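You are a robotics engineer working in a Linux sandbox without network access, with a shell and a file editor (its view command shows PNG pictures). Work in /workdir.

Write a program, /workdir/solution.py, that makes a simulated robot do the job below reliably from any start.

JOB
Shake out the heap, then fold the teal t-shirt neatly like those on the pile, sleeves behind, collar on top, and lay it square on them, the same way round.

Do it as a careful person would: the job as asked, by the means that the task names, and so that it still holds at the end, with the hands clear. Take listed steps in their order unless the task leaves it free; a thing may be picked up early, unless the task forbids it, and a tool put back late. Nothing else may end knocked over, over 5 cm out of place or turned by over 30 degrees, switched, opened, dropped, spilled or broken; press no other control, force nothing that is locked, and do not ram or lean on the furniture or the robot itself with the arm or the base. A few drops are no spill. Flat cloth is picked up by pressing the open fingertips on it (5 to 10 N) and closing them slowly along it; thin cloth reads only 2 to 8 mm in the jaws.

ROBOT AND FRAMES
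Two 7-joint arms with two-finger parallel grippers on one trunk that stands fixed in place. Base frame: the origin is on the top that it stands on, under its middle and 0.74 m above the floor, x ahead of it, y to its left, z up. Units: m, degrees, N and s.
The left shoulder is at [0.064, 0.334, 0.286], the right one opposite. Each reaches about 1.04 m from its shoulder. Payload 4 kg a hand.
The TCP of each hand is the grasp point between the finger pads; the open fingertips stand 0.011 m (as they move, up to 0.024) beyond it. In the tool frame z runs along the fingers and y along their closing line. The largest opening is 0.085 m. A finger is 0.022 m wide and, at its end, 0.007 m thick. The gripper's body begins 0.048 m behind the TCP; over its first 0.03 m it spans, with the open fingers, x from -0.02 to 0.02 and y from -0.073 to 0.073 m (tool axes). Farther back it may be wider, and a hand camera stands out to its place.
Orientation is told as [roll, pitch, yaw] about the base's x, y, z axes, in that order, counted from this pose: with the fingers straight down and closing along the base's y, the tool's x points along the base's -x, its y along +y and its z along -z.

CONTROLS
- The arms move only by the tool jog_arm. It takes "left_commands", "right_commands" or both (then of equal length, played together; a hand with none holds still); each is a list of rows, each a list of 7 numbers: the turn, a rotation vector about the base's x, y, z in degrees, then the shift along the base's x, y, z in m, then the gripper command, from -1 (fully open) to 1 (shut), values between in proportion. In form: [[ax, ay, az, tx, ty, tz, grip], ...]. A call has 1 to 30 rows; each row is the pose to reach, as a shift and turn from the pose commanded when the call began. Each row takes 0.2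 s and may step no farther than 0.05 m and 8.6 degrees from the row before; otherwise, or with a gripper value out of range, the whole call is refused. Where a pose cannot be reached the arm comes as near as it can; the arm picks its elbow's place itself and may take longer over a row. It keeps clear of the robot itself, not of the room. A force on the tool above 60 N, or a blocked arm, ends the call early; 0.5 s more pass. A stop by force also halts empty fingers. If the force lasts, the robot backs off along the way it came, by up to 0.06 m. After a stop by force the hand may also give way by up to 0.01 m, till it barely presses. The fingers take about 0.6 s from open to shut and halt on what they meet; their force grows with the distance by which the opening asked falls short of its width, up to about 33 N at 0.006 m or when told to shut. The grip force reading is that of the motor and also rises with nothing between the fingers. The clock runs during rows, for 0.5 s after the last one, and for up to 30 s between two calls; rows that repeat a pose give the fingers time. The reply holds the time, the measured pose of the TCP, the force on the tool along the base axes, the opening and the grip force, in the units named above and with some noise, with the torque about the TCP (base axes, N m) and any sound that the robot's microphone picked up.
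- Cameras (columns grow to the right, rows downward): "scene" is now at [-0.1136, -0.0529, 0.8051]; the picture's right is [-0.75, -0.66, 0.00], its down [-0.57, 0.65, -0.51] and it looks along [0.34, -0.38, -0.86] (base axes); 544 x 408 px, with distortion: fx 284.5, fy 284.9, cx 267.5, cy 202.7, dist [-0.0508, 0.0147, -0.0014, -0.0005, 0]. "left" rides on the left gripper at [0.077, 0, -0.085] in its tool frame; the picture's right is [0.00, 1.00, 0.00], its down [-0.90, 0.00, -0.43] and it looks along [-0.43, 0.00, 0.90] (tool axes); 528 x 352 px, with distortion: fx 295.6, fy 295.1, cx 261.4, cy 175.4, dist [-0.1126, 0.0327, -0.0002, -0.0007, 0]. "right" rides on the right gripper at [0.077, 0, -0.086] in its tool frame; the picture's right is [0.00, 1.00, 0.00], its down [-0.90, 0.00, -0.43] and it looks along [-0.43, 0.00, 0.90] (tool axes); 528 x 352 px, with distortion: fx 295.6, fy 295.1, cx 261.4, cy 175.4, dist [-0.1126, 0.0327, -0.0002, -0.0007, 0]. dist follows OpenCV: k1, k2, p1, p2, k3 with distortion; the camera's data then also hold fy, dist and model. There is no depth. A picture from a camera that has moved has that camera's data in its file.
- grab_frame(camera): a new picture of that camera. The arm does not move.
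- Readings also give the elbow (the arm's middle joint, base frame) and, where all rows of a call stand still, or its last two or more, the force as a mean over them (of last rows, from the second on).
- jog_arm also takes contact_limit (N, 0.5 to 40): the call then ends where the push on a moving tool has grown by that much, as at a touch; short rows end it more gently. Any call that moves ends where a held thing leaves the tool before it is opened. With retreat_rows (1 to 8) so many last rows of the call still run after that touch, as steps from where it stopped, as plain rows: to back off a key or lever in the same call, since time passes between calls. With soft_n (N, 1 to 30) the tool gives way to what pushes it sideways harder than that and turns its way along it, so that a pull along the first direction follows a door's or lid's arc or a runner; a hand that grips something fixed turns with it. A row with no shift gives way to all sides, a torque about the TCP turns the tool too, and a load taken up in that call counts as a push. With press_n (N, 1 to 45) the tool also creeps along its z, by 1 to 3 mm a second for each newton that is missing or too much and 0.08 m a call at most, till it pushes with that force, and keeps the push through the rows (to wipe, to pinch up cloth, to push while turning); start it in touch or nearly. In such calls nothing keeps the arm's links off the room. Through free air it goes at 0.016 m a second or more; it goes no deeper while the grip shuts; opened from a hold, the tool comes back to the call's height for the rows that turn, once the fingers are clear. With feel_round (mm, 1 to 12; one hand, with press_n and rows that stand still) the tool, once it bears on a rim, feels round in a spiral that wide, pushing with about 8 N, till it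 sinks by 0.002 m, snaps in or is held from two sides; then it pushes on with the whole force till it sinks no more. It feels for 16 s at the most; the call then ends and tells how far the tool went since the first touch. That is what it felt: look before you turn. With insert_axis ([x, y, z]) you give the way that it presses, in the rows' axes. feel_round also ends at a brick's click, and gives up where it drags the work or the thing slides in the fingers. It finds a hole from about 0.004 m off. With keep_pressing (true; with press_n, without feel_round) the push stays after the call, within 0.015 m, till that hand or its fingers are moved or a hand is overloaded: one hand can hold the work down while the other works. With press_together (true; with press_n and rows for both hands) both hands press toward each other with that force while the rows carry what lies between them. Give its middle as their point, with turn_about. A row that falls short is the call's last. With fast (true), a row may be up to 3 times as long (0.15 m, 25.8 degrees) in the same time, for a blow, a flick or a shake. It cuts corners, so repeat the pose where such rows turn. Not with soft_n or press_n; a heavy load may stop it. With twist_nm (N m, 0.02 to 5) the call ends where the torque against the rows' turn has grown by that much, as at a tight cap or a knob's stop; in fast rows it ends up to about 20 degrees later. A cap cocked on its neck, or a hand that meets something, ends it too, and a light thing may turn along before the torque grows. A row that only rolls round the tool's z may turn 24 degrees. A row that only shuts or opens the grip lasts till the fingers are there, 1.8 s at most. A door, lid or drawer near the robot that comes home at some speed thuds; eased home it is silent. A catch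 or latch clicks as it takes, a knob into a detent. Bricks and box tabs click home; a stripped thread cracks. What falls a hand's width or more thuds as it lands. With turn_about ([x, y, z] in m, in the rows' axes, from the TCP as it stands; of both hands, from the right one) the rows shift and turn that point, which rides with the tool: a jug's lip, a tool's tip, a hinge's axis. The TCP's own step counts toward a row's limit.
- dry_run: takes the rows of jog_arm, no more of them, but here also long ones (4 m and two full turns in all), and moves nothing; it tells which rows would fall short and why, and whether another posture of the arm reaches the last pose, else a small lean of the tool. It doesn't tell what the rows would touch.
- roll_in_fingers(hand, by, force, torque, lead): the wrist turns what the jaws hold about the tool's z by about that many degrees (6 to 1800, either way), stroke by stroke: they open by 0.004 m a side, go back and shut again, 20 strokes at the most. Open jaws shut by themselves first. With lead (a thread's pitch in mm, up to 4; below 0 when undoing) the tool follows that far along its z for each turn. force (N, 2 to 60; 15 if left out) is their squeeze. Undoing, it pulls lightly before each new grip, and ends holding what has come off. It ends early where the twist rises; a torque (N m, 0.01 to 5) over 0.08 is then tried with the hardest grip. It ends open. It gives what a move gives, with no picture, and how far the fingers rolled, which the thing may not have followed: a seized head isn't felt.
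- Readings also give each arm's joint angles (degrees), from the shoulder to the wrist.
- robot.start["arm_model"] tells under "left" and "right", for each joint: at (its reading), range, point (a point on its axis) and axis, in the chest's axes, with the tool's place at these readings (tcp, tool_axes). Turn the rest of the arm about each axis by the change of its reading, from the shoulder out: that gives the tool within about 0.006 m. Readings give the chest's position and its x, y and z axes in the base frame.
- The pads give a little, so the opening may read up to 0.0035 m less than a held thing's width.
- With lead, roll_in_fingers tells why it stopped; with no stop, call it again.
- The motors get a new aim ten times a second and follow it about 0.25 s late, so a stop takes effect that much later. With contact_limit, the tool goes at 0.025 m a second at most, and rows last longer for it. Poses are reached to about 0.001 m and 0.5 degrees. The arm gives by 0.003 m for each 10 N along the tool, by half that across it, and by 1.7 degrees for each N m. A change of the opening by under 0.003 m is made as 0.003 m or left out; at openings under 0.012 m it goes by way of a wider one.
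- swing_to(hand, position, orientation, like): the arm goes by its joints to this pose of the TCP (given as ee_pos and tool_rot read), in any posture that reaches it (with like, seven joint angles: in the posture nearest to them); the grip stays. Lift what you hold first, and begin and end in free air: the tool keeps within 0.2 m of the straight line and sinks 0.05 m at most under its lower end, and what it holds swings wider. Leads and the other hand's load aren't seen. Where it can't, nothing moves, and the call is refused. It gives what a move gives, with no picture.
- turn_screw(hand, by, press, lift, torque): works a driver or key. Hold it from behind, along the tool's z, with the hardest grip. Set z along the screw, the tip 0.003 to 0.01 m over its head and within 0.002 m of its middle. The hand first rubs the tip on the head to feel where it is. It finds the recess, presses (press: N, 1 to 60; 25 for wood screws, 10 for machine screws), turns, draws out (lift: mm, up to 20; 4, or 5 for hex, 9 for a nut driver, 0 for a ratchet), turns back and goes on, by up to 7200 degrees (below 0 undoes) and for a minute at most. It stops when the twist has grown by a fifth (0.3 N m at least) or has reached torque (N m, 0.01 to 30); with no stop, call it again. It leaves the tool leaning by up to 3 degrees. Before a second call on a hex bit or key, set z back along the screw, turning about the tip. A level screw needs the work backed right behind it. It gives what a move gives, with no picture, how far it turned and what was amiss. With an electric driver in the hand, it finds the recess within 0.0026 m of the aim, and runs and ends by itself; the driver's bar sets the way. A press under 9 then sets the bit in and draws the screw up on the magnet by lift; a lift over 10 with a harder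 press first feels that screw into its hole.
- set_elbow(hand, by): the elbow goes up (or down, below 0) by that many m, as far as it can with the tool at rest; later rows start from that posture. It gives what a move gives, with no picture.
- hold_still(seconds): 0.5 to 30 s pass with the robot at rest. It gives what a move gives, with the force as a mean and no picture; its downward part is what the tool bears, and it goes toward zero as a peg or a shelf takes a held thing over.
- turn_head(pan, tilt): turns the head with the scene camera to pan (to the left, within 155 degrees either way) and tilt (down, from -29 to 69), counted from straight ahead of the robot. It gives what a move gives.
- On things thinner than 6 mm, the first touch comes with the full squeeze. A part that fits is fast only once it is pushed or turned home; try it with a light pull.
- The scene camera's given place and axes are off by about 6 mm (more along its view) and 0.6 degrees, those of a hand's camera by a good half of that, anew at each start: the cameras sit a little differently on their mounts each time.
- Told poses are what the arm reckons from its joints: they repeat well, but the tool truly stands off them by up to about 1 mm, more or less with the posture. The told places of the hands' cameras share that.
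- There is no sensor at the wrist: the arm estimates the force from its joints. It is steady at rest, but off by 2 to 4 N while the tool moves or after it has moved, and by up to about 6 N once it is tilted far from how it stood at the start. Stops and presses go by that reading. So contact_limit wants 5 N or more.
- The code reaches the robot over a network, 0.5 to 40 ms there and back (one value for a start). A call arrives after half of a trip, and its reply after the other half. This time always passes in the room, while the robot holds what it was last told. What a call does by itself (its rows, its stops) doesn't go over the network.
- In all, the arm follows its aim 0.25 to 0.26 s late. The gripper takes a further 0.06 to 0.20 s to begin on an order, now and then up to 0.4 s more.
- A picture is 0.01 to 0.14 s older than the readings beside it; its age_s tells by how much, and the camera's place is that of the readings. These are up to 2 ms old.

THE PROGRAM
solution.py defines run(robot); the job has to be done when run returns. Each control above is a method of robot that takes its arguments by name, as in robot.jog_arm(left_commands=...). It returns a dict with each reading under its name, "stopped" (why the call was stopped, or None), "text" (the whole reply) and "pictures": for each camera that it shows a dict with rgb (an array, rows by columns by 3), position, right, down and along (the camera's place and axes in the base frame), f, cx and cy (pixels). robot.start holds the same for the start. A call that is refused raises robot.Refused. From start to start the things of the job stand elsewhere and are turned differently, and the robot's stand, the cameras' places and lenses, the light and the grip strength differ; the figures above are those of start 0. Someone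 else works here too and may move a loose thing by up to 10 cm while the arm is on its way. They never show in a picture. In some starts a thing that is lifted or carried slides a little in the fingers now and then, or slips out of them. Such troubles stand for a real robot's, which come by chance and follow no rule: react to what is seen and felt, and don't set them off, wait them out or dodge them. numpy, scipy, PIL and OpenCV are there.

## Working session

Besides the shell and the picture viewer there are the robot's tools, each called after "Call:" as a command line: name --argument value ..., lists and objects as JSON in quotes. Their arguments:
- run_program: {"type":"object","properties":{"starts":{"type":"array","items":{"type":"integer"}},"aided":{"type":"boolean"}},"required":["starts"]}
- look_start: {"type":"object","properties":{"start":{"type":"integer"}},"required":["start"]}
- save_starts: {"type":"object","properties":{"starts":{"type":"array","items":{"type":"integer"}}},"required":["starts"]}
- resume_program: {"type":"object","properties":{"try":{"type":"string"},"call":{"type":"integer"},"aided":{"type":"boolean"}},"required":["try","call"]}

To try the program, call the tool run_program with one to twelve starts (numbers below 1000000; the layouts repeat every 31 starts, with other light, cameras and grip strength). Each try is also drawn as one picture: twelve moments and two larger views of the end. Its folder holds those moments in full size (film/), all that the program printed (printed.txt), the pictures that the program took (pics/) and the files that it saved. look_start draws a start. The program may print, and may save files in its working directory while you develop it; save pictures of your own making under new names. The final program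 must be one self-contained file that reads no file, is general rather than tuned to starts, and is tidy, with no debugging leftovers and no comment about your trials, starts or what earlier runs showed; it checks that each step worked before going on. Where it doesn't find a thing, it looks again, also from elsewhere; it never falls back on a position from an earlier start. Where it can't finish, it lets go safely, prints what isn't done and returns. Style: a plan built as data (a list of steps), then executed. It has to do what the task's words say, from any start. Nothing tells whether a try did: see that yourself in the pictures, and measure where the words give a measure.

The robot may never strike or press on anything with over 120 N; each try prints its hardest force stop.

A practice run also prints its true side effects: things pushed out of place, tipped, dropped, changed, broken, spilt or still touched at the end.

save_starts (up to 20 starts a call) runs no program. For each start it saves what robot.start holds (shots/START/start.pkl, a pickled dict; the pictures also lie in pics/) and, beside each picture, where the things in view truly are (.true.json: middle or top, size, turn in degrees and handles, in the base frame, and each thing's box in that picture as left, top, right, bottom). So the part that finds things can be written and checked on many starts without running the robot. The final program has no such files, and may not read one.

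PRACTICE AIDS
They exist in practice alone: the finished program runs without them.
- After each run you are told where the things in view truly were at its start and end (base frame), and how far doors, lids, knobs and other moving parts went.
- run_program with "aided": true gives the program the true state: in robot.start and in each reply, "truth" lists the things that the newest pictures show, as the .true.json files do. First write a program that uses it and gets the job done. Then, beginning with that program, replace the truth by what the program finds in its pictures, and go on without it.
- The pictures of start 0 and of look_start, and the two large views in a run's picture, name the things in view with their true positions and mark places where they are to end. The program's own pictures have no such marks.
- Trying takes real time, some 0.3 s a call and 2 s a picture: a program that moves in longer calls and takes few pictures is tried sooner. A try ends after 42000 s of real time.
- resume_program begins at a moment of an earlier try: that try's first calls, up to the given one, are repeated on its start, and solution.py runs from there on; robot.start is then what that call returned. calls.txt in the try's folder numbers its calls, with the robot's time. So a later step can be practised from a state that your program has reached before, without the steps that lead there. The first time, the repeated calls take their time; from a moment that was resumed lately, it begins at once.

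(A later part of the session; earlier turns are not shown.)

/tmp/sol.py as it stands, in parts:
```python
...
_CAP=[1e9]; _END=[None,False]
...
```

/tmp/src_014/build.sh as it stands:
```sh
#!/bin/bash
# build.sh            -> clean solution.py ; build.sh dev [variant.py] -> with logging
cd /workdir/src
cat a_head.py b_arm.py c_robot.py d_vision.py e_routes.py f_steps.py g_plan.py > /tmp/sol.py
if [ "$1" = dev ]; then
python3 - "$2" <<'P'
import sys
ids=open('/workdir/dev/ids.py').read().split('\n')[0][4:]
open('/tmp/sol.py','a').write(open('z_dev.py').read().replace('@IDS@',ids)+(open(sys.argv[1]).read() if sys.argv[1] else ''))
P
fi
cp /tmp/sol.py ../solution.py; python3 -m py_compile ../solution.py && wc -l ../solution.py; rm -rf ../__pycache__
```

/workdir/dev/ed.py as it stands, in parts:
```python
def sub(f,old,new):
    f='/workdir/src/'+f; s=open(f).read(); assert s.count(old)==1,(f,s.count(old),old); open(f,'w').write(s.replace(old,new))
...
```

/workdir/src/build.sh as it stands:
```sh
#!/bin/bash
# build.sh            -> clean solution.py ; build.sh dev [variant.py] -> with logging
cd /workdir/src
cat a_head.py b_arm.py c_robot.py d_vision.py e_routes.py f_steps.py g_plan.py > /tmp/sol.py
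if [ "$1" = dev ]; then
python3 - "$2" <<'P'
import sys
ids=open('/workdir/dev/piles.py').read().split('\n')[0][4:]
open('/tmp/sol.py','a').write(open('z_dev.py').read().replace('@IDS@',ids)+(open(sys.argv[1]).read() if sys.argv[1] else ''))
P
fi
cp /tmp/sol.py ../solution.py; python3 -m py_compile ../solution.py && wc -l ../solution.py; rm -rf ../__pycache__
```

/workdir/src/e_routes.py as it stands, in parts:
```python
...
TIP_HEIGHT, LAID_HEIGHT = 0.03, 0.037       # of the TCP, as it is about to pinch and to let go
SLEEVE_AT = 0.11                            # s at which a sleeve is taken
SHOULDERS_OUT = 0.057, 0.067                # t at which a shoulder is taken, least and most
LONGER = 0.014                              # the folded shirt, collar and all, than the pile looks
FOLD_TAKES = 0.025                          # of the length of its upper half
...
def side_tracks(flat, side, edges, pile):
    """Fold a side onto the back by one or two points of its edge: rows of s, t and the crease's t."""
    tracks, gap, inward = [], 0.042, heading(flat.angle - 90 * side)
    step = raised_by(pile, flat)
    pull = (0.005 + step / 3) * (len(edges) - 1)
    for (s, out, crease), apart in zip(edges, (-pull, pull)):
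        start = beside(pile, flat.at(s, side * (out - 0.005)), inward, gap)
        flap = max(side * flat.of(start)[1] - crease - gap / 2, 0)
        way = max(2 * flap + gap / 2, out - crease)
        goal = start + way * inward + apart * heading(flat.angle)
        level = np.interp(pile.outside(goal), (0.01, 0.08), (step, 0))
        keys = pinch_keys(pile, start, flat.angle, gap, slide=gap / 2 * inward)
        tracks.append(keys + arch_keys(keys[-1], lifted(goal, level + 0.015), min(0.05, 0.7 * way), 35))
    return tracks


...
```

```bash
cd /workdir; cat src/f_steps.py
```

```text
# ---------------------------------------------------------------- the steps

STRETCH_FORCE = 5.0
SHAKE = [(0.1, -0.03), (-0.01, 0.005)] * 2 + [(0.0, 0.0)] * 3       # out and up, row by row
MOVED = 0.03
OPEN_AREA = 0.11            # a shirt that covers this much lies open enough to tell its ends
PRINT_AREA = 0.002          # of the print on a folded shirt, at the least
DOT_AREA = 0.0003           # this much of its lower dots shows that the front is up
PRINT_REACH = 0.24          # from the hem to just beyond the lowest dot
BODY = np.arange(0.23, 0.39, 0.02)          # s between the sleeves and the hem
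HEM_CREASE = 0.005, 0.016   # inside the pile's edge, for a hem that lies on the table and on the pile
DRIFT = 0.007               # a shirt that is carried round comes down so far to the right


def bounds(points, margin):
    """Points round a cloud of points, a margin out from it."""
    ways = heading(np.arange(0, 360, 15))
    return points[(points @ ways.T).argmax(0)] + margin * ways


def collar_points(frame, s):
    """Where to take a shirt by its collar, which lies at s and points along the frame."""
    return [Corner(frame.at(s, side * COLLAR_HOLD / 2), -heading(frame.angle)) for side in (1, -1)]


def towards_print(box, print_frame):
    """A folded shirt's box, moved and turned partway to where its print shows its middle to be."""
    aside = np.clip(0.7 * box.of(print_frame.at(-box.length / 4))[1], -0.02, 0.02)
    turn = np.clip(wrap(print_frame.angle - box.angle) / 2, -6, 6)
    return replace(box, origin=box.at(0.0, aside), angle=box.angle + turn)


class Job:
    """What is known of the scene, and the steps that the plan is made of."""

    def __init__(self, robot):
        self.rig = Rig(robot)
        self.table = self.pile = self.pile_view = None
        self.home = None            # where the pile stood before it was drawn nearer
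        self.place = None           # where it has to stand for both hands to reach it
        self.around = None          # points round the shirt, as last seen or laid
        self.shaken_lay = None      # where to lay it once it is shaken out
        self.flat_lays = {}         # where to lay it for folding, going forward or not
        self.view = None            # the newest view from above
        self.laid = None            # the frame along which it was last laid, from the hem
        self.flat = None            # the shirt's own frame, once it lies flat
        self.outline = None         # its edge, but for what the pile confuses
        self.folded = None          # its box, once it is folded
        self.taut = None            # how much of a hem's width it was last held by
        self.collar = None          # two points to take it by, should it have to be unfolded
        self.stackings = 0          # how often it was laid on the pile since it was folded
        self.on_pile = False        # whether its hem half lies on the pile
        self.deeper = 0.0           # how much farther in to pinch, after a miss

    # ---- looking

    def look(self, points, angle=0.0, height=CLOTH_HEIGHT, shun=None):
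        hand = self.rig.stand_over(points, shun)
        middle = (points.min(0) + points.max(0)) / 2
        self.view = TopView(self.rig.picture(hand), Frame(middle, angle), height)
        return self.view, hand

    def survey(self):
        """Find the table and all teal cloth with the head's camera; gives points round the cloth."""
        rig = self.rig
        pan, tilt = rig.state['head pan, tilt']
        for turn in (None, 0, 50, -50, 100, -100):
            if turn is not None:
                rig.travel({hand: rig.rests(hand)[-1] for hand in HANDS})
                rig.call('turn_head', pan=float(np.clip(pan + turn, -150, 150)), tilt=tilt)
            picture = rig.picture('scene')
            view = TopView(picture, Frame(np.zeros(2), 0.0), 0.02, half=1.0, cell=0.005)
            cloth = np.any([np.zeros_like(view.clear)] + view.pieces(view.teal), 0)
            if view.area(cloth) > 0.025 and norm(np.ptp(view.xy[cloth], axis=0)) > 0.3:
                self.table = self.table or find_table(picture)
                return bounds(view.xy[cloth], 0.04)
        raise Trouble("I can't see the heap and the pile")

    def folded_in(self, view, near, least_print=DOT_AREA):
        """The cells of the folded, printed shirt that lies nearest to a place."""
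        found = [whole for whole in view.garments()
                 if view.area(whole & view.printed) > least_print and view.area(whole) < 0.075]
        if not found:
            raise Trouble("I can't make out a folded shirt")
        return min(found, key=lambda whole: norm(view.xy[whole].mean(0) - near))

    def look_for_folded(self, points, near, angle=0.0, height=0.03, least_print=DOT_AREA):
        """A view of a folded shirt and its cells; if one hand doesn't make it out, the other looks."""
        view, hand = self.look(points, angle, height)
        with suppress(Trouble):
            return view, self.folded_in(view, near, least_print)
        view, _ = self.look(bounds(points, 0.06), angle, height, shun=hand)
        return view, self.folded_in(view, near, least_print)

    def pile_stands(self, view):
        """Whether there is still cloth all over the pile's place."""
        return view.area(view.covered_by(self.pile, -0.02) & view.clear & ~view.cloth) < 0.0045

    def measure_pile(self, near):
        """Find the pile's edges from above and, the first time, its height by touch."""
        view, whole = self.look_for_folded(ring(near, 0.19), near, least_print=PRINT_AREA)
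        near = view.xy[whole].mean(0)
        top = self.pile.top if self.pile else self.rig.feel_height(near)
        if top < 0.01:
            raise Trouble("the pile isn't where I saw it", 'find')
        view = TopView(view.picture, view.frame, 0.7 * top)
        whole = self.folded_in(view, near)
        to_collar = view.xy[whole].mean(0) - view.xy[whole & view.printed].mean(0)
        self.pile = replace(fit_box(view.outline(whole), bearing(to_collar), 20), top=top)
        self.pile_view = TopView(view.picture, self.pile, top, half=0.13)

    def loose_in(self, view):
        """The pieces of cloth that lie off the pile, with the pile's cells if they touch that."""
        pile = view.covered_by(self.pile, 0.012)
        return [part for part in view.pieces(view.cloth) if view.area(part & ~pile) > 0.004]

    def shirt_in(self, view):
        parts = self.loose_in(view)
        if not parts:
            raise Trouble("I can't see the shirt", 'find')
        return parts[0]

    def look_at_shirt(self, angle=0.0, height=CLOTH_HEIGHT):
        """A view of the whole shirt, taken anew from elsewhere if some of its edge is hidden."""
        shun, looks = None, []
        for allowed in (0.04, 0.08, 1):
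            view, hand = self.look(self.around, angle, height, shun)
            shirt = self.shirt_in(view)
            loose = shirt & ~view.covered_by(self.pile, 0.012)
            self.around = bounds(view.xy[shirt if self.on_pile else loose], 0.03)
            rim = view.morph(loose, cv2.MORPH_DILATE, 0.006) & ~view.morph(shirt, cv2.MORPH_DILATE, 0.002)
            looks.append(((~view.clear[rim]).mean(), view, shirt))
            if looks[-1][0] < allowed:
                break
            shun = hand if shun is None else None
        _, view, shirt = min(looks, key=lambda look: look[0])
        outline = view.outline(shirt)
        self.view, self.outline = view, outline[~view.sample(view.covered_by(self.pile, 0.01), outline)]
        return view, shirt

    def front_is_up(self, view, shirt, hem):
        """Whether the print's lower dots show where they can't be the pile's; s runs from the hem."""
        s, t = hem.of(view.xy)
        own = ~view.covered_by(self.pile, 0.03) | (s < PRINT_REACH) & (np.abs(t) < 0.1)
        return view.area(view.lower_print & shirt & own) > DOT_AREA

    def out(self, side, station):
        """How far the flat shirt's edge lies from its axis."""
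        s, t = self.flat.of(self.outline)
        return farthest(side * t, s, station)

    def middles(self, stations):
        """Points midway between the shirt's sides."""
        t = np.array([(self.out(1, s) - self.out(-1, s)) / 2 for s in stations])
        if np.isfinite(t).sum() < 2:
            raise Trouble("I can't make out the shirt's sides", 'unfold')
        return self.flat.at(stations, t)[np.isfinite(t)]

    def align(self, points):
        """Run the shirt's axis through some points, and start it at the collar."""
        s, t = self.flat.of(points)
        slope = np.mean((s - s.mean()) * t) / (s.var() + 0.0005)
        axis = Frame(self.flat.at(s.mean(), t.mean()), self.flat.angle + np.degrees(np.arctan(slope)))
        self.flat = Frame(axis.at(axis.of(self.outline)[0].min()), axis.angle)

    def align_strip(self):
        if self.on_pile:
            self.align(np.vstack([self.middles(np.arange(0.04, 0.11, 0.015))] + [self.laid.origin] * 2))
        else:
            self.align(self.middles(np.arange(0.05, 0.39, 0.02)))

    def sleeve_tips(self):
        """The outermost points near the collar of the shirt as it was laid."""
        s, t = self.laid.of(self.outline)
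        return [Corner(self.outline[np.argmax(side * t + 0.35 * s - (s < s.max() - 0.2))],
                       heading(self.laid.angle - 110 * side)) for side in (1, -1)]

    def hem_corners(self):
        """The left and the right corner of the hem, as seen from outside the shirt."""
        s, t = self.laid.of(self.outline)
        for weight in (1.3, 0.6, 0.2):      # of being low against being far out
            hem = np.array([self.outline[np.argmax(side * t - weight * s - (s > s.min() + 0.12))]
                            for side in (1, -1)])
            if 0.17 < norm(hem[0] - hem[1]) < 0.5:
                return hem
        raise Trouble("the hem doesn't lie out straight", 'shake')

    def hem_at(self, side, least):
        """How far along the shirt one of its hem's corners lies."""
        s, t = self.flat.of(self.outline)
        return s[np.argmax(np.where(side * t > least, s + side * t, -1))]

    def shift_under(self, hand, xy):
        """By about how much the cloth round a point lies otherwise than in the last view."""
        then = self.view
        now = TopView(self.rig.picture(hand), Frame(xy, 0.0), then.height, half=0.1)
        seen = now.clear & then.sample(then.clear & ~then.covered_by(self.pile, 0.02), now.xy)
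        differ = (now.teal != then.sample(then.teal, now.xy)) & seen & ~now.covered_by(self.pile, 0.02)
        return 2 * now.cell * ndimage.distance_transform_edt(differ)[norm(now.xy - xy) < 0.04].max()

    def off_edge(self, xy):
        """A pinch, moved over the cloth if its fingers would straddle the pile's edge."""
        view = self.view
        free = (view.morph(view.cloth, cv2.MORPH_ERODE, 0.01) & (self.pile.outside(view.xy) > 0.045)
                & (norm(view.xy - xy) < 0.06))
        if -0.01 < self.pile.outside(xy) < 0.045 and free.any():
            return min(view.xy[free], key=lambda spot: norm(spot - xy))
        return xy

    def farthest_corners(self, view, shirt):
        """The two corners of a heap that lie farthest apart."""
        off_pile = ~view.covered_by(self.pile, 0.02)
        free = [corner for corner in corners(view.outline(shirt)) if view.sample(off_pile, corner.point)]
        if len(free) < 2:
            free = corners(view.outline(shirt & off_pile))
        if len(free) < 2:
            raise Trouble("I can't see two corners to take the shirt by", 'find')
        return max(itertools.combinations(free, 2), key=lambda pair: norm(pair[0].point - pair[1].point))

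    # ---- handling

    def hold(self):
        """The middle between the hands, the way that they face and their distance."""
        left, right = (self.rig.pose(hand)[:3] for hand in HANDS)
        return np.array([*(left + right) / 2, bearing(left - right) - 90, norm(left - right)])

    def route_on(self, keys):
        """A route that goes on from where the hands are, with the cameras on the same sides."""
        for hand, track in keys.items():
            pose = self.rig.pose(hand)
            turn = 180 * round((pose[3] - track[0].yaw) / 180)
            here = Key(pose[:3], pose[3], lean=pose[4:], freedom='fixed')
            keys[hand] = [here] + [replace(key, yaw=key.yaw + turn) for key in track]
        return solve(keys, self.pile, turns=(0,))

    def stretch(self, lay):
        """Draw the hands apart till the cloth is taut; gives the hold."""
        for attempt in range(4):
            hold = self.hold()
            wider = hold_keys([[*hold[:4], lay.width + 0.1]])
            self.rig.play(self.rig.rows(self.route_on(wider), 1), contact_limit=STRETCH_FORCE)
            self.check_hold(HANDS, 'drawn taut')
            if self.hold()[4] > 0.93 * lay.width or attempt and self.hold()[4] < hold[4] + 0.012:
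                break
        return self.hold()

    def check_hold(self, hands, when):
        if not all(self.rig.holds(hand) for hand in hands):
            raise Trouble(f'the shirt slipped out as it was {when}', 'shake')

    def shake(self, hold, slack):
        rows, frame = {}, Frame(np.zeros(2), hold[3])
        way = np.sign(frame.of(EASIEST - hold[:2])[0]) or 1.0
        for hand, inward in zip(HANDS, (-slack / 2, slack / 2)):
            moves = [lifted(frame.at(way * out, inward), up) for out, up in SHAKE]
            rows[hand] = np.r_[self.rig.pose(hand), 0] + np.pad(moves, ((0, 0), (0, 4)))
        self.rig.arrive(rows, fast=True)
        self.check_hold(HANDS, 'shaken')

    def grasp(self, route, firm=True):
        """Go over a route's pinches, see that the cloth is still there and take it."""
        self.rig.approach(route)
        for hand, keys in route.keys.items():
            if self.shift_under(hand, keys[1].point[:2]) > MOVED:
                raise Trouble('the shirt has been moved', 'find')
        self.rig.pinch(route, firm)

    def shake_and_lay(self, lay, route, lift_count):
        """Pick the shirt up by two points, draw it taut, shake it and lay it down."""
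        rig = self.rig
        self.grasp(route)
        self.laid, self.collar, self.on_pile = None, None, False
        self.around = bounds(lay.frame.at(*mirrored(FLAT_EDGE * [lay.run / SHIRT_LENGTH, 1]).T), 0.04)
        rig.follow(route, 2, lift_count)
        rig.raise_elbows()
        hold = self.stretch(lay) if lay.width > COLLAR_HOLD else self.hold()
        for _ in range(1 if hold[4] > 0.25 else 2):
            self.shake(hold, 0.012)
        rig.follow(self.route_on(lay.held_at(hold[4] - 0.008).lay_keys(self.pile, hold[3])), 1)
        self.laid = lay.frame
        return hold[4]

    def shake_by(self, corners, *lays):
        grips = np.array([self.off_edge(corner.point + (0.022 + self.deeper) * corner.inward) for corner in corners])
        options = [(lay, *lay.route(order, self.pile, 60)) for lay in lays for order in (grips, grips[::-1])]
        self.shake_and_lay(*min(options, key=lambda option: option[0].cost + option[1].cost))

    def run_tracks(self, tracks, firm=True):
        route = solve_either(tracks, self.pile)
        self.grasp(route, firm)
        self.rig.follow(route, 2)

    def push_pile(self, goal):
        route = solve_either([push_track(self.pile, goal)])
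        self.rig.approach(route)
        self.rig.follow(route, 1)
        self.pile = replace(self.pile, origin=self.pile.at(self.pile.of(goal.origin)[0]))

    def let_go(self):
        """Put down what the hands hold, open them and raise them clear of the cloth."""
        rig = self.rig
        holding = [hand for hand in HANDS if rig.holds(hand)]
        keys = {}
        for hand in HANDS:
            pose = rig.pose(hand)
            here = Key(pose[:3], pose[3], rig.state[hand + '_width'] + 0.03 * (rig.gap[hand] == 0), pose[4:])
            keys[hand] = [here] * 3 + [replace(here, point=lifted(pose[:2], max(pose[2], HOVER)))]
            if hand in holding:
                low = replace(here, point=lifted(pose[:2], min(pose[2], 0.1)), gap=0.0)
                keys[hand] = [low] + release_keys(low, 0.035)
        rig.play(rig.rows(self.route_on(keys), 1))
        if holding:
            self.around = ring(np.mean([rig.pose(hand)[:2] for hand in holding], 0), 0.3)

    # ---- steps

    def rest(self):
        if not self.rig.travel({hand: self.rig.rests(hand)[2] for hand in HANDS}):
            raise Trouble("the arms don't get to their rests")

    def calibrate(self):
        points = self.survey()
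        for hand in HANDS:
            home = SHOULDER[hand][:2]
            out = points[np.argmin(np.abs(norm(points - home) - 0.4) + 0.5 * norm(points - points.mean(0)))] - home
            self.rig.calibrate(hand, home + np.clip(norm(out), 0.36, 0.44) * unit(out))

    def find(self):
        points = self.survey()
        view, _ = self.look(points, height=0.03)
        if not (self.pile and self.pile_stands(view)):
            near = (self.pile or view.frame).origin
            view, whole = self.look_for_folded(points, near, least_print=PRINT_AREA)
            self.measure_pile(view.xy[whole].mean(0))
        if self.folded and not self.loose_in(view):
            self.on_pile = True
            raise Trouble('the shirt has come down on the pile', 'top')
        if self.collar:
            self.laid, self.collar, self.on_pile = None, None, False
        self.around = bounds(view.xy[self.shirt_in(view) & ~view.covered_by(self.pile, 0.025)], 0.04)
        self.place = plan_pile_place(self.pile)
        self.flat_lays = plan_flat_lays(self.table, self.pile, self.place)
        self.shaken_lay = self.flat_lays and plan_shaken_lay(self.table, self.pile, self.flat_lays)
        if not self.shaken_lay:
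            raise Trouble('there is no room to spread the shirt')

    def unstack(self):
        place = folded_place(self.pile, self.flat)
        self.run_tracks(carry_tracks(like(self.pile, self.pile), place, self.pile, self.deeper), firm=False)
        self.around, self.on_pile = ring(place.origin, 0.18), False
        self.look_at_shirt(place.angle)
        self.collar = collar_points(place, place.of(self.outline)[0].max() - 0.008)

    def unfold(self):
        """Lift the shirt by its collar and lay it out at full length."""
        lays = [lay.from_collar(shift) for lay in self.flat_lays.values() for shift in (0, 0.06, 0.12)]
        self.shake_by(self.collar, *lays)

    def shake_out(self):
        view, shirt = self.look_at_shirt()
        loose = shirt & ~view.covered_by(self.pile, 0.012)
        if not self.laid and view.area(loose) > OPEN_AREA:
            self.laid = Frame(view.frame.origin, hem_way(view, loose) + 180)
        if self.laid:
            self.shake_by(self.sleeve_tips(), replace(self.shaken_lay, drop=SHAKEN_DROP[0]))
        else:
            self.shake_by(self.farthest_corners(view, shirt), self.shaken_lay)

    def spread(self):
        view, shirt = self.look_at_shirt(self.laid.angle)
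        if not self.pile_stands(view):
            raise Trouble('the pile has been moved', 'find')
        hem = self.hem_corners()
        face_up = self.front_is_up(view, shirt, Frame(hem.mean(0), bearing(hem[0] - hem[1]) - 90))
        _, lay, route, count = spreads(hem, face_up, self.flat_lays, self.pile, self.deeper)
        if not lay or route.cost > 3 * TOO_HARD:
            front_near = self.shaken_lay.forward == face_up
            self.shaken_lay = plan_shaken_lay(self.table, self.pile, self.flat_lays, front_near)
            raise Trouble('the hem lies where the hands cannot get at it', 'shake')
        self.taut = self.shake_and_lay(lay, route, count) / lay.width
        self.flat, self.laid = lay.frame, Frame(lay.frame.at(lay.run), lay.frame.angle + 180)
        self.on_pile = bool(raised_by(self.pile, lay.frame))

    def measure_flat(self):
        view, shirt = self.look_at_shirt(self.flat.angle)
        way = hem_way(view, shirt & (self.on_pile | ~view.covered_by(self.pile, 0.012)), self.flat.angle, 0.04)
        if abs(way - self.flat.angle) > 20:
            self.laid = Frame(self.laid.origin, way + 180)
            raise Trouble("it wasn't held by its hem", 'shake')
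        self.align(self.flat.at(BODY))
        for _ in range(2):
            lower = [self.laid.origin] * 3 if self.on_pile else self.middles(BODY)
            self.align(np.vstack([[find_neck(self.outline, self.flat)] * 3, lower]))
        outs = np.array([[self.out(side, s) for s in (0.06, 0.12, 0.18, 0.25, 0.3, 0.36)] for side in (1, -1)])
        least = np.array([0.11, 0.155, 0.135, 0.135, 0.135, 0.13]) - raised_by(self.pile, self.flat) / 2
        narrow = (outs.mean(0) < least).any() or (outs[:, 1:3] < [0.14, 0.115]).any()
        length = np.mean([self.hem_at(side, 0.1) for side in (1, -1)]) + raised_by(self.pile, self.flat)
        if length < 0.38 or narrow or abs(self.taut - 1) > 0.11:
            raise Trouble("the shirt doesn't lie flat", 'shake')
        s, t = self.flat.of(view.xy)
        if view.area(view.printed & shirt & (s < 0.22) & (np.abs(t) < 0.1)) > PRINT_AREA / 2:
            raise Trouble('the shirt lies face up', 'shake' if self.on_pile else 'spread')

    def edge(self, side, station, crease):
        """Where a side's edge can be pinched on the table, and the crease to fold it about."""
        out = np.nan_to_num(self.out(side, station), nan=0.13)
        s, t = self.flat.of(self.table.within(self.flat.at(station, side * out), 0.006))
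        return s, side * t - self.deeper, crease

    def opening(self, side):
        """By how much a shoulder's crease opens again as the folded shirt hangs.

        A sleeve that lies doubled stays put best, and one that lies on the other at the pile's foot worst.
        """
        if self.on_pile:
            return 0.021 if side > 0 else 0.028
        return np.interp(np.nan_to_num(self.out(side, SLEEVE_AT)), (0.19, 0.225), (0.012, 0.021))

    def fold_side(self, side):
        hem, edges = self.hem_at(side, 0.1), []
        for s, seen_at, inset in ((SLEEVE_AT, 0.18, self.opening(side)),
                                  (hem - 0.018, hem - 0.038, HEM_CREASE[self.on_pile])):
            crease = self.pile.width / 2 - inset
            wide = self.out(-side, seen_at) - crease            # the other side, if it is folded
            if abs(wide) < 0.035 and not self.on_pile:
                crease -= 0.7 * wide
            edges.append(self.edge(side, s, crease))
        self.run_tracks(side_tracks(self.flat, side, edges, self.pile), firm=False)
        self.collar = collar_points(Frame(self.flat.origin, self.flat.angle + 180), 0.0)
        self.look_at_shirt(self.flat.angle)

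    def trim(self):
        """Tuck in what still sticks out beyond the strip's sides."""
        def excess(side, s):
            return np.nan_to_num(self.out(side, s)) - half - ground(self.pile, self.flat.at(s)) / 2

        half = self.pile.width / 2
        for _ in range(2):
            if not self.on_pile:
                self.align(self.middles(BODY))
            most, side, station = max((excess(side, s), side, s)
                                      for side in (1, -1) for s in np.arange(0.04, 0.42, 0.01))
            if most < 0.01:
                return
            edge = self.edge(side, station, half - 0.015)
            self.run_tracks(side_tracks(self.flat, side, [edge], self.pile), firm=False)
            self.look_at_shirt(self.flat.angle)

    def fold_half(self):
        self.align_strip()
        s, t = self.flat.of(self.outline)
        shoulders = []
        for side in (1, -1):
            edge = np.nan_to_num(self.out(side, 0.05), nan=1)
            out = min(np.clip(edge - 0.014, *SHOULDERS_OUT), edge - 0.004)
            shoulders.append((s[np.abs(t - side * out) < 0.003].min() + self.deeper / 2, side * out))
        self.run_tracks(half_tracks(self.flat, shoulders, self.pile))
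        middle = self.pile if self.on_pile else Frame(self.flat.at(FOLDED_AT), self.flat.angle)
        self.around, self.stackings = ring(middle.origin, 0.18), 0
        self.collar = collar_points(middle, self.pile.length / 2)

    def fetch_pile(self):
        """See where the pile stands now, and draw it nearer if one hand can't reach it there."""
        before = self.pile
        self.measure_pile(before.origin)
        if norm(self.pile.origin - before.origin) > MOVED:
            self.place = plan_pile_place(self.pile)
        if abs(self.pile.of(self.place.origin)[0]) > 0.04:
            self.home = self.home or self.pile
            self.push_pile(self.place)
            self.measure_pile(self.pile.origin)

    def measure_folded(self):
        view, _ = self.look_at_shirt(self.flat.angle, 0.018)
        outline = view.outline(self.folded_in(view, self.flat.at(FOLDED_AT)))
        box = fit_box(outline, self.flat.angle)
        self.collar = collar_points(box, box.length / 2)
        if abs(box.length - self.pile.length - LONGER) > 0.024 or not -0.05 < box.width - self.pile.width < 0.01:
            raise Trouble("it hasn't come out the size of those on the pile", 'unfold')
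        s, t = box.of(outline)
        left, right = (np.percentile(side * t[s < -box.length / 4], 92) for side in (1, -1))
        box = replace(box, origin=box.at(0.0, (left - right) / 2), width=left + right)
        self.folded = towards_print(box, view.locate(self.pile_view, box)[0])

    def look_at_stack(self):
        """The frame of the shirt on the pile, how unlike the pile's print it is, and the edge round both."""
        pile = self.pile
        self.around, self.on_pile = ring(pile.origin, 0.19), True
        self.collar = collar_points(pile, pile.length / 2)
        view, whole = self.look_for_folded(self.around, pile.origin, pile.angle, pile.top + 0.018)
        return *view.locate(self.pile_view, pile), view.outline(whole)

    def measure_stacked(self):
        pile, (top, _, outline) = self.pile, self.look_at_stack()
        if pile.outside(outline).max() > 0.06:
            raise Trouble('it hangs over the pile', 'find')
        s, end = pile.of(outline)[0], pile.length / 2
        fold, collar = np.clip(s.min(), -end - 0.008, -end), max(s.max() - 0.01, end + LONGER)
        self.folded = towards_print(Box(pile.at((fold + collar) / 2), pile.angle, collar - fold, pile.width), top)

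    def stack(self):
        goal = self.pile if self.on_pile else replace(self.pile, origin=self.pile.at(0.0, DRIFT))
        self.run_tracks(carry_tracks(self.folded, goal, self.pile, self.deeper), firm=False)
        self.stackings += 1

    def check_stack(self):
        """A shirt that is off its place is laid down once more; one that is out of shape is folded anew."""
        top, misfit, outline = self.look_at_stack()
        along, aside = self.pile.of(top.at(np.array([0.0, self.pile.length / 2])))
        placing = {"it lies off the pile's edges": abs(aside[0]) / 0.028,
                   "its collar isn't in the middle": abs(aside[1]) / 0.034,
                   'it lies askew': abs(wrap(top.angle - self.pile.angle)) / 10}
        faults = {**placing, 'something sticks out': self.pile.outside(outline).max() / 0.027,
                  "it isn't smooth": misfit / 0.33, 'its fold is in the wrong place': abs(along[0] - 0.01) / 0.038}
        worst = max(faults, key=faults.get)
        if faults[worst] > 0.8 and max(placing.values()) > 0.5 and self.stackings < 2:
            raise Trouble(worst, 'top')
        if faults[worst] > 1:
            raise Trouble(worst)

    def return_pile(self):
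        for _ in range(2):
            if self.home is None or abs(self.pile.of(self.home.origin)[0]) < 0.04:
                return
            self.push_pile(self.home)
            pile = self.pile
            view, whole = self.look_for_folded(ring(pile.origin, 0.19), pile.origin, pile.angle, pile.top)
            self.pile = replace(pile, origin=view.xy[whole].mean(0))
```

```bash
cd /workdir; cat src/g_plan.py src/z_dev.py src/v17.py src/v16.py src/v14.py
```

```text
# ---------------------------------------------------------------- the plan

@dataclass
class Step:
    name: str
    aim: str
    action: object
    fallback: str               # the step to go back to, unless the trouble names another
    arguments: tuple = ()
    needed: object = bool       # whether the job, as it stands, calls for the step


def beside_pile(job):
    """Where there is no room beside it, the shirt is folded on the pile itself."""
    return not job.on_pile


def carried_there(job):
    return job.collar and job.on_pile and not raised_by(job.pile, job.flat)


PLAN = [
    Step('ready', 'bring the arms into their working posture', Job.rest, 'cameras'),
    Step('cameras', "find how the hands' cameras sit", Job.calibrate, 'find'),
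    Step('find', 'find the heap and the pile', Job.find, 'find'),
    Step('unstack', 'take a badly folded shirt off the pile', Job.unstack, 'find', needed=carried_there),
    Step('unfold', 'undo a fold that went wrong', Job.unfold, 'shake', needed=lambda job: job.collar),
    Step('shake', 'shake out the heap', Job.shake_out, 'shake'),
    Step('room', 'have the pile where it stood', Job.return_pile, 'spread', needed=lambda job: job.home),
    Step('spread', 'lay the shirt out face down', Job.spread, 'shake'),
    Step('measure', 'see that it lies flat', Job.measure_flat, 'shake'),
    Step('left side', 'fold one side and its sleeve onto the back', Job.fold_side, 'measure', (1,)),
    Step('right side', 'fold the other side onto the back', Job.fold_side, 'unfold', (-1,)),
    Step('trim', 'tuck in what sticks out', Job.trim, 'half'),
    Step('half', 'fold it in half, collar on top', Job.fold_half, 'unfold'),
    Step('fetch', 'have the pile within reach of both hands', Job.fetch_pile, 'fetch', needed=beside_pile),
    Step('size', "see that it has the pile's size", Job.measure_folded, 'unfold', needed=beside_pile),
    Step('top', 'see how it lies on the pile', Job.measure_stacked, 'unfold', needed=lambda job: job.on_pile),
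    Step('stack', 'lift it by its fold and lay it square on the pile', Job.stack, 'size'),
    Step('check', 'see that it lies square on the pile', Job.check_stack, 'unstack'),
    Step('return', 'leave the pile where it stood', Job.return_pile, 'return', needed=lambda job: job.home),
    Step('clear', 'take the hands away', Job.rest, 'clear'),
]
MOST_SETBACKS = 15


def run(robot):
    job, names = Job(robot), [step.name for step in PLAN]
    index = setbacks = 0
    while index < len(PLAN):
        step = PLAN[index]
        try:
            if step.needed(job):
                step.action(job, *step.arguments)
            index, job.deeper = index + 1, 0.0
        except Trouble as trouble:
            setbacks += 1
            with suppress(Trouble):
                job.let_go()
            if setbacks > MOST_SETBACKS:
                with suppress(Trouble):
                    job.return_pile()
                left = [later.aim for later in PLAN[index:] if later.needed(job)]
                print(f'Giving up, as {trouble}. Not done:', '; '.join(left))
                return
            if isinstance(trouble, Missed) and job.deeper < 0.03:
                job.deeper += 0.012
            else:
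                index, job.deeper = names.index(trouble.then or step.fallback), 0.0

# ================================================================ DEV
import time, traceback
_LOG=open('log.txt','w',buffering=1); _T0=time.time(); _JOB=[None]; _N=[0]; _STEP=['']; _CALLS=[0]; _RESUME=[None]
def _r(x):
    if isinstance(x,np.ndarray): return np.round(x,3).tolist()
    if isinstance(x,(float,np.floating)): return round(float(x),3)
    return x
def log(*a):
    t=_JOB[0].rig.state['time_s'] if _JOB[0] else 0
    print('%6.1f %5.0f'%(t,time.time()-_T0),*[_r(x) for x in a],file=_LOG)
def _hands(rig):
    return ' '.join('%s w%.4f g%.0f z%.3f F%s'%(h[0],rig.state[h+'_width'],rig.state[h+'_gripper_force'],rig.state[h+'_ee_pos'][2],rig.state[h+'_contact_force']) for h in HANDS)
_call=Rig.call
def _call2(self,name,**a):
    try: out=_call(self,name,**a)
    except Trouble as e: log('   REFUSED',name,a.get('hand'),_r(np.array(a.get('position',0))),str(e)[:260]); raise
    _CALLS[0]+=1
    if out.get('stopped'): log('   STOP',name,out['stopped'][:120])
    for l in out.get('text','').split('\n'):
        if name!='set_elbow' and 'out of reach' in l or 'sound' in l or 'heard' in l or 'short' in l: log('   NOTE',l[:200])
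    if name=='set_elbow' or name=='swing_to' and self.elbow_drift(a['hand'])>0.03: log('  ',name,a['hand'],self.elbow_drift(a['hand']),self.state[a['hand']+'_joint angles'])
    if name=='jog_arm':
        for h in HANDS:
            e=norm(Arm(h,self.pose(h)).elbow-self.state[h+'_elbow'])
            if e>0.13 and h+'_commands' in a: log('   elbow off',h,e,'twist',round(float(Arm(h,self.pose(h)).twist)),self.state[h+'_joint angles'])
    if name=='grab_frame' and self.state.get(a['camera']+'_ee_pos',[0,0,1])[2]>0.22:
        for t in out.get('truth') or []:
            if t['name']=='teal t-shirt': log('   truth own',t['own_corners'],'neck',t['neck'],'top',t['top_z'],'open',t['lies_open'],*(['corners',t['corners']] if _STEP[0] in ('size','top','check','return') else []))
    return out
Rig.call=_call2
def _after(cls,name,f):
    g=getattr(cls,name)
    def w(self,*a,**k):
        out=g(self,*a,**k); f(self,out,*a,**k); return out
    setattr(cls,name,w)
_after(Rig,'work_fingers',lambda s,o,h,g,**k:len(g)>1 and log('   regrip',_hands(s)))
_after(Rig,'pinch',lambda s,o,*a,**k:log('   pinched',_hands(s)))
_after(Job,'stretch',lambda s,o,*a:log('   taut',o[4],_hands(s.rig)))
_after(Job,'measure_pile',lambda s,o,*a:log('   pile',s.pile.origin,s.pile.angle,s.pile.length,s.pile.width,s.pile.top))
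_fb=fit_box
def fit_box(*a):
    f=_fb(*a); log('   box',f.origin,f.angle,f.length,f.width,'sticks',f.outside(a[0]).max()); return f
_after(Job,'front_is_up',lambda s,o,*a:log('   front up',o))
_after(Rig,'feel_height',lambda s,o,*a:log('   felt',o))
_app=Rig.approach
def _app2(self,route):
    log('   route %.1f'%route.cost,*['%s at %s yaw %.0f lean %.0f/%.0f'%(h[0],_r(p[1,:2]),p[1,3],norm(p[1,4:]),norm(p[:,4:]).max()) for h,p in route.poses.items()])
    if _JOB[0] is not None and getattr(_JOB[0],'_view',None) is not None:
        v,name=_JOB[0]._view; im=cv2.imread(name)
        if im is not None:
            for h,p in route.poses.items():
                def px(xy): return tuple(int(round((v.ticks[-1]-c)/v.cell)) for c in v.frame.of(xy)[::-1])
                d=0.022*heading(p[1,3]+90); cv2.line(im,px(p[1,:2]-d),px(p[1,:2]+d),(0,0,255) if h=='left' else (255,0,255),1)
                cv2.circle(im,px(p[1,:2]),2,(0,0,255),-1)
            cv2.imwrite(name,im)
    return _app(self,route)
Rig.approach=_app2
def _saved(job,out,*a,**k):
    v=out[0]; _N[0]+=1; name='v%02d_%s.png'%(_N[0],_STEP[0].replace(' ',''))
    im=v.rgb[...,::-1].astype(np.uint8).copy(); im[~v.clear]//=2
    if job.pile is not None: im[(np.abs(job.pile.outside(v.xy))<0.001)&(np.indices(im.shape[:2]).sum(0)%6<2)]=(0,255,255)
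    cv2.imwrite(name,im[::-1,::-1]); job._view=(v,name); log('   look',name,out[1],'eye',v.picture.position)
_after(Job,'look',_saved)
def _widths(job,*a,**k):
    s,t=job.flat.of(job.outline)
    log('   outline s',s.min(),s.max(),' '.join('%.2f:%.0f/%.0f'%(st,-1000*job.out(-1,st),1000*job.out(1,st)) for st in (0.03,0.06,0.12,0.18,0.24,0.3,0.36,0.4)))
_after(Job,'fold_side',_widths); _after(Job,'measure_flat',_widths); _after(Job,'align_strip',_widths); _after(Job,'calibrate',lambda j,o:log('   cameras',{h:_r(e) for h,e in j.rig.camera_error.items()})); _after(TopView,'shift_from',lambda v,o,*a:log('   shifted',*o)); _after(Job,'trim',_widths)
_after(Job,'shift_under',lambda s,o,*a:log('   shift',a[0],o))
import pickle,dataclasses
def _pack(x):
    if dataclasses.is_dataclass(x): return ('DC',type(x).__name__,{k:_pack(v) for k,v in vars(x).items()})
    if isinstance(x,TopView): return ('TV',dict(x.picture.data,position=x.picture.position),x.picture.clear>0,_pack(x.frame),x.height,-x.ticks[0],x.cell)
    if isinstance(x,dict): return {k:_pack(v) for k,v in x.items()}
    if isinstance(x,list): return [_pack(v) for v in x]
    return x
def _unpack(x):
    if isinstance(x,tuple) and x and isinstance(x[0],str) and x[0]=='DC':
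        c=globals()[x[1]]; names={f.name for f in dataclasses.fields(c)}; return c(**{k:_unpack(v) for k,v in x[2].items() if k in names})
    if isinstance(x,tuple) and x and isinstance(x[0],str) and x[0]=='TV':
        p=Picture(x[1],BODY_BALLS[:1,:3],[0],False); p.clear=x[2].astype(np.float32); return TopView(p,_unpack(x[3]),x[4],x[5],x[6])
    if isinstance(x,dict): return {k:_unpack(v) for k,v in x.items()}
    if isinstance(x,list): return [_unpack(v) for v in x]
    return x
def _dump(job,name):
    pickle.dump(_pack({k:v for k,v in dict(vars(job),_cam=job.rig.camera_error).items() if k not in ('rig','_view')}),open(name,'wb'))
def resume(run,call,step,**over):
    def load(job):
        vars(job).update(_unpack(pickle.load(open('/workdir/runs/%s/state_%03d.pkl'%(run,call),'rb')))); vars(job).update(over); job.rig.camera_error=getattr(job,'_cam',{}); _CALLS[0]=call
    _RESUME[0]=(load,step)
def _trace(rig,tag):
    out=rig.robot.grab_frame(camera='scene'); _CALLS[0]+=1; _N[0]+=1
    cv2.imwrite('s%02d_%s.png'%(_N[0],tag),np.array(out['pictures']['scene']['rgb'])[...,::-1])
    t=[t for t in out.get('truth') or [] if t['name']=='teal t-shirt']
    log('   trace',tag,*[(h[0],_r(rig.pose(h)[:3]),_r(rig.pose(h)[3:].round())) for h in HANDS],*[(k,t[0][k]) for k in ('centre','neck','corners') if t])
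class _Over(Exception): pass
_CAP=[1e9]; _END=[None,False]
for _s in PLAN:
    def _mk(st):
        def act(job,*a):
            _JOB[0]=job
            if _RESUME[0]:
                if _RESUME[0][1]!=st.name: return None
                _RESUME[0][0](job); _RESUME[0]=None
            if job.rig.state['time_s']>_CAP[0] and st.name not in ('check','return','clear'): raise _Over()
            if _END[0]==st.name and _END[1]: raise _Over()
            if st.name=='check': _END[1]=True
            _STEP[0]=st.name; log('STEP',st.name,'after call',_CALLS[0]); _dump(job,'state_%03d.pkl'%_CALLS[0])
            try: return getattr(job,name)(*a)
            except Trouble as e: log('TROUBLE',e,'->',e.then,_hands(job.rig)); raise
            except _Over: raise
            except Exception: log(traceback.format_exc()); raise
        name=st.action.__name__; return act
    _s.action=_mk(_s); _s.needed=(lambda need,name:lambda job:_RESUME[0][1]==name if _RESUME[0] else need(job))(_s.needed,_s.name)
_IDS=@IDS@
def which(robot):
    t=[t for t in robot.start.get('truth') or [] if 'folded' in t['name']]
    if not t: return -1
    return min(_IDS,key=lambda s:np.abs(np.array(_IDS[s])-t[0]['centre'][:2]).sum())
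_run=run
def run(robot):
    if 'variant' in globals(): variant(which(robot))
    try: _run(robot)
    except _Over: log('TIME CAP')
    log('END')
def _aim(job,*a,**k):
    log('   lays',{k:(_r(v.frame.origin),_r(v.frame.angle),v.forward,_r(v.run),_r(v.cost)) for k,v in dict(job.flat_lays,shaken=job.shaken_lay).items() if v},'place',job.place.origin)
_after(Job,'find',_aim)
def _close(job,*a,**k):
    rig,pile=job.rig,job.pile
    if not hasattr(rig.robot,'dry_run'): return
    opts=[(float(Arm(h,p).strain(pile))+abs(w)/60+abs(l-30)/10,h,p) for h in HANDS for w in (0,30,-30,60,-60) for l in (30,15,0)
          for p in [np.r_[pile.at(0.09)+(0.05+l/300)*heading(pile.angle+w),0.15+(30-l)/500,pile.angle+w,l*heading(pile.angle+w)]]]
    c,h,p=min(opts,key=lambda o:o[0])
    if rig.travel({h:p,other_hand(h):rig.rests(other_hand(h))[2]}):
        cv2.imwrite('close%02d.png'%_N[0],rig.picture(h).rgb[...,::-1].astype(np.uint8))
        q=p.copy(); q[2]+=0.1; rig.swing(h,q)
_cs=Job.check_stack; _FORCE=[0,'unstack']
def _cs2(job):
    try: _cs(job)
    finally:
        with suppress(Trouble):
            v,p=job.view,job.pile; top,mis=v.locate(job.pile_view,p)
            log('   RESULT',tuple(round(float(x),3) for x in (p.outside(v.outline(job.folded_in(v,p.origin))).max(),*p.of(top.origin),wrap(top.angle-p.angle),mis)))
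        if _CLOSE[0]: _close(job)
    if _FORCE[0]: _FORCE[0]-=1; raise Trouble('forced',_FORCE[1])
Job.check_stack=_cs2; _CLOSE=[True]
_CAP[0]=1000
def variant(s):
    if s in (8,19,16): _FORCE[0]=1
    _CAP[0]=800
_CAP[0]=520; _END[0]='unfold'
```

```bash
cd /workdir; cat dev/flare.py; cat dev/half.py; cat dev/last.py; cat dev/ed.py; cd dev && python3 last.py 031 n=1 only=check size=340 crop=115 cols=4; df -h /workdir | tail -1
```

```text
"""flare.py RUNGLOB: strip half-widths before the half fold against the final extents (first check)"""
from t_state import *
from t_state import _unpack
for d in sorted(sum([glob.glob('/workdir/runs/'+g) for g in sys.argv[1:]],[])):
    T=open(d+'/log.txt').read(); m=re.search(r'STEP check.*?STEP \S+ after call (\d+)',T,re.S)
    if not m: continue
    try: j=_unpack(pickle.load(open(d+'/state_%03d.pkl'%int(m[1]),'rb')))
    except Exception as e: print(d,e); continue
    J=Job.__new__(Job); vars(J).update(j); v,p=J.view,J.pile
    try: o=v.outline(J.folded_in(v,p.origin))
    except Trouble: continue
    s,t=p.of(o); top,_=v.locate(J.pile_view,p)
    ext=lambda side,a,b:1000*(side*t)[(s>a)&(s<b)].max()
    pre=T[:m.start()]; line=re.findall(r'outline s \S+ \S+ (.*)',pre)[-1]
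    kind='B' if 'STEP top' in pre or raised_by(p,J.flat) else 'F' if abs(wrap(J.flat.angle))<90 else 'K'
    box=re.findall(r'STEP size.*?box \[.*?\] \S+ (\S+) (\S+)',pre,re.S)
    print(kind,d[-12:].replace('start',''),'L%2d'%(int(d.split('start')[1])%31),' '.join('%8s'%x.split(':')[1] for x in line.split()[1:7]),'| sh -%.0f/%.0f fold -%.0f/%.0f end %.0f/%.0f print %.0f %.0f %.0f'%(ext(-1,0.02,0.13),ext(1,0.02,0.13),ext(-1,-0.13,-0.06),ext(1,-0.13,-0.06),1000*s.min(),1000*s.max(),*(1000*np.array(p.of(top.origin))),wrap(top.angle-p.angle)),*(box[-1] if box else ''))
"""half.py RUNGLOB: B half fold geometry against the result"""
from t_state import *
for d in sorted(sum([glob.glob('/workdir/runs/'+g) for g in sys.argv[1:]],[])):
    r=os.path.basename(d); T=open(d+'/log.txt').read()
    if 'STEP top' not in T: continue
    try: a=state(r,'top'); b=state(r,'stack'); h=state(r,'half')
    except Exception as e: print(r,e); continue
    if not b or not h.on_pile: continue
    p,f=a.pile,a.flat; seg=T[T.index('STEP half'):T.index('STEP top')]
    m=re.findall(r'([lr]) at (\[.*?\]) yaw (\S+) lean (\S+)',seg)[-2:]
    w=re.findall(r'([lr]) w(\S+) g(\d+) z(\S+)',[l for l in seg.split('\n') if 'pinched' in l][-1]); w={x[0]:x[1:] for x in w}
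    top,mis=b.view.locate(b.pile_view,p)
    print(r[-12:].replace('start',''),'L%2d'%(int(d.split('start')[1])%31),'flat-pile %4.1f neck %4.0f %3.0f laid %4.0f %3.0f|'%(wrap(f.angle-p.angle),*(1000*np.array(p.of(f.origin))),*(1000*np.array(p.of(a.laid.origin)))),
      *['%s s%2.0f t%3.0f y%3.0f l%5s w%.1f g%2s|'%(x[0],*(1000*np.array(f.of(np.array(json.loads(x[1]))))),(float(x[2])-f.angle)%180-90,x[3],1000*float(w[x[0]][0]),w[x[0]][1]) for x in m],
      'top %3.0f %3.0f %3.0f'%(*(1000*np.array(p.of(top.origin))),wrap(top.angle-p.angle)),re.search(r'RESULT (.*)',T)[1])
"""last.py RUN starts... n=2 : the last n top views of each start, in a grid"""
import sys,glob,cv2,numpy as np
opts=dict(a.split('=') for a in sys.argv[1:] if '=' in a); args=[a for a in sys.argv[1:] if '=' not in a]
n=int(opts.get('n',2)); size=int(opts.get('size',200)); crop=int(opts.get('crop',100)); cols=int(opts.get('cols',8))
ims=[]
for a in args:
  for d in sorted(glob.glob(f'/workdir/runs/{a}*')):
    fs=sorted(glob.glob(d+'/v*.png'))
    if 'only' in opts: fs=[f for f in fs if any(k in f.split('/')[-1] for k in opts['only'].split(','))]
    fs=fs[-n:]
    for f in fs:
        im=cv2.imread(f); im=cv2.resize(im[crop:-crop,crop:-crop],(size,size),interpolation=cv2.INTER_AREA if size<im.shape[0]-2*crop else cv2.INTER_CUBIC)
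        cv2.putText(im,d.split('/')[-1].replace('start','')+':'+f.split('/')[-1][1:-4],(2,12),0,0.42,(0,0,255),1); ims.append(im)
    ims+=[np.zeros((size,size,3),np.uint8)]*(n-len(fs))
ims+=[np.zeros((size,size,3),np.uint8)]*(-len(ims)%cols)
cv2.imwrite('/workdir/pics/v.png',np.vstack([np.hstack(ims[i:i+cols]) for i in range(0,len(ims),cols)]))
def sub(f,old,new):
    f='/workdir/src/'+f; s=open(f).read(); assert s.count(old)==1,(f,s.count(old),old); open(f,'w').write(s.replace(old,new))
def between(f,a,b,new):
    f='/workdir/src/'+f; s=open(f).read(); i=s.index(a); j=s.index(b,i) if b else len(s); open(f,'w').write(s[:i]+new+s[j:])
/dev/vda        252G  8.9G   73G  11% /
```

View /workdir/pics/v.png

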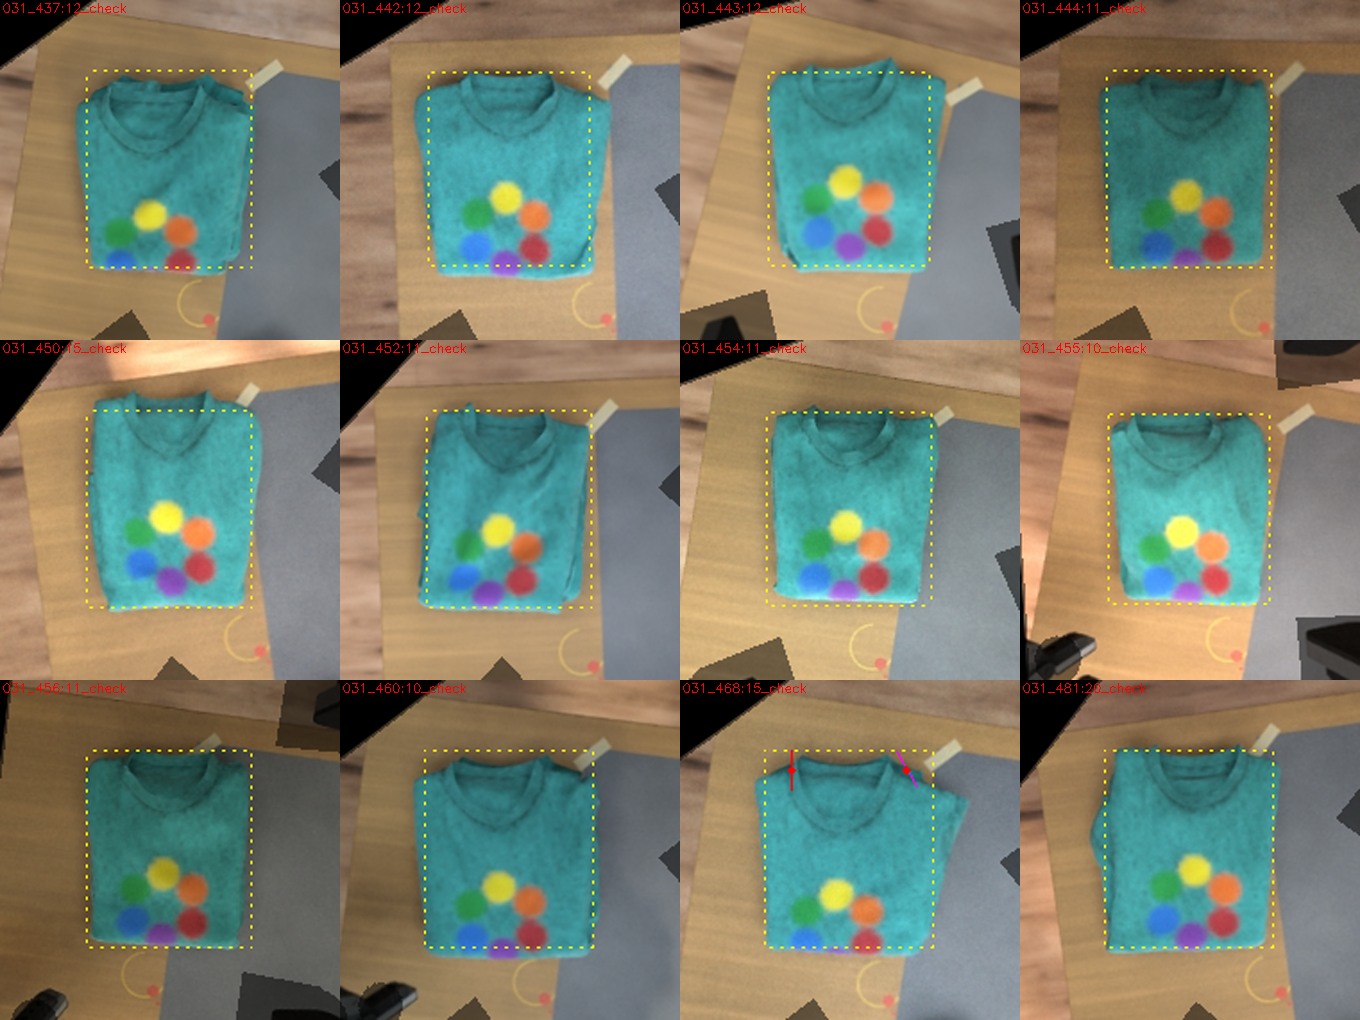

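```bash
cd /workdir/src; PYTHONPATH=.:../dev:$PYTHONPATH python3 - <<'E'
from ed import *
sub('f_steps.py',"""        if faults[worst] > 0.8 and max(placing.values()) > 0.5 and self.stackings < 2:
""","""        if max(placing.values()) > 0.85 and self.stackings < 2:
""")
sub('e_routes.py',"""SLEEVE_AT = 0.11                            # s at which a sleeve is taken
""","""SLEEVE_AT = 0.11                            # s at which a sleeve is taken
SLEEVE_BACK = 0.025                         # how much nearer the hem it is laid
""")
sub('e_routes.py',"""    pull = (0.005 + step / 3) * (len(edges) - 1)
    for (s, out, crease), apart in zip(edges, (-pull, pull)):
""","""    pull = 0.005 + step / 3
    for (s, out, crease), apart in zip(edges, (SLEEVE_BACK - pull, pull) if len(edges) == 2 else (0,)):
""")
E
cat > v18.py <<'E'
def variant(s):
    global SLEEVE_BACK
    SLEEVE_BACK=0.045 if s in (9,5,13,26,6,19) else 0.025
_CAP[0]=520; _END[0]='unfold'
E
./build.sh dev v18.py; python3 -c "
for l in (8,9,20,5,12,13,1,26,21,6,28,19): print(l,496+l)"; cd ../dev; python3 last.py 031_start442 031_start443 031_start444 031_start454 031_start460 031_start455 n=4 only=measure,left,right,size,top size=330 crop=50 cols=4
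```

```text
2032 ../solution.py
8 504
9 505
20 516
5 501
12 508
13 509
1 497
26 522
21 517
6 502
28 524
19 515
```

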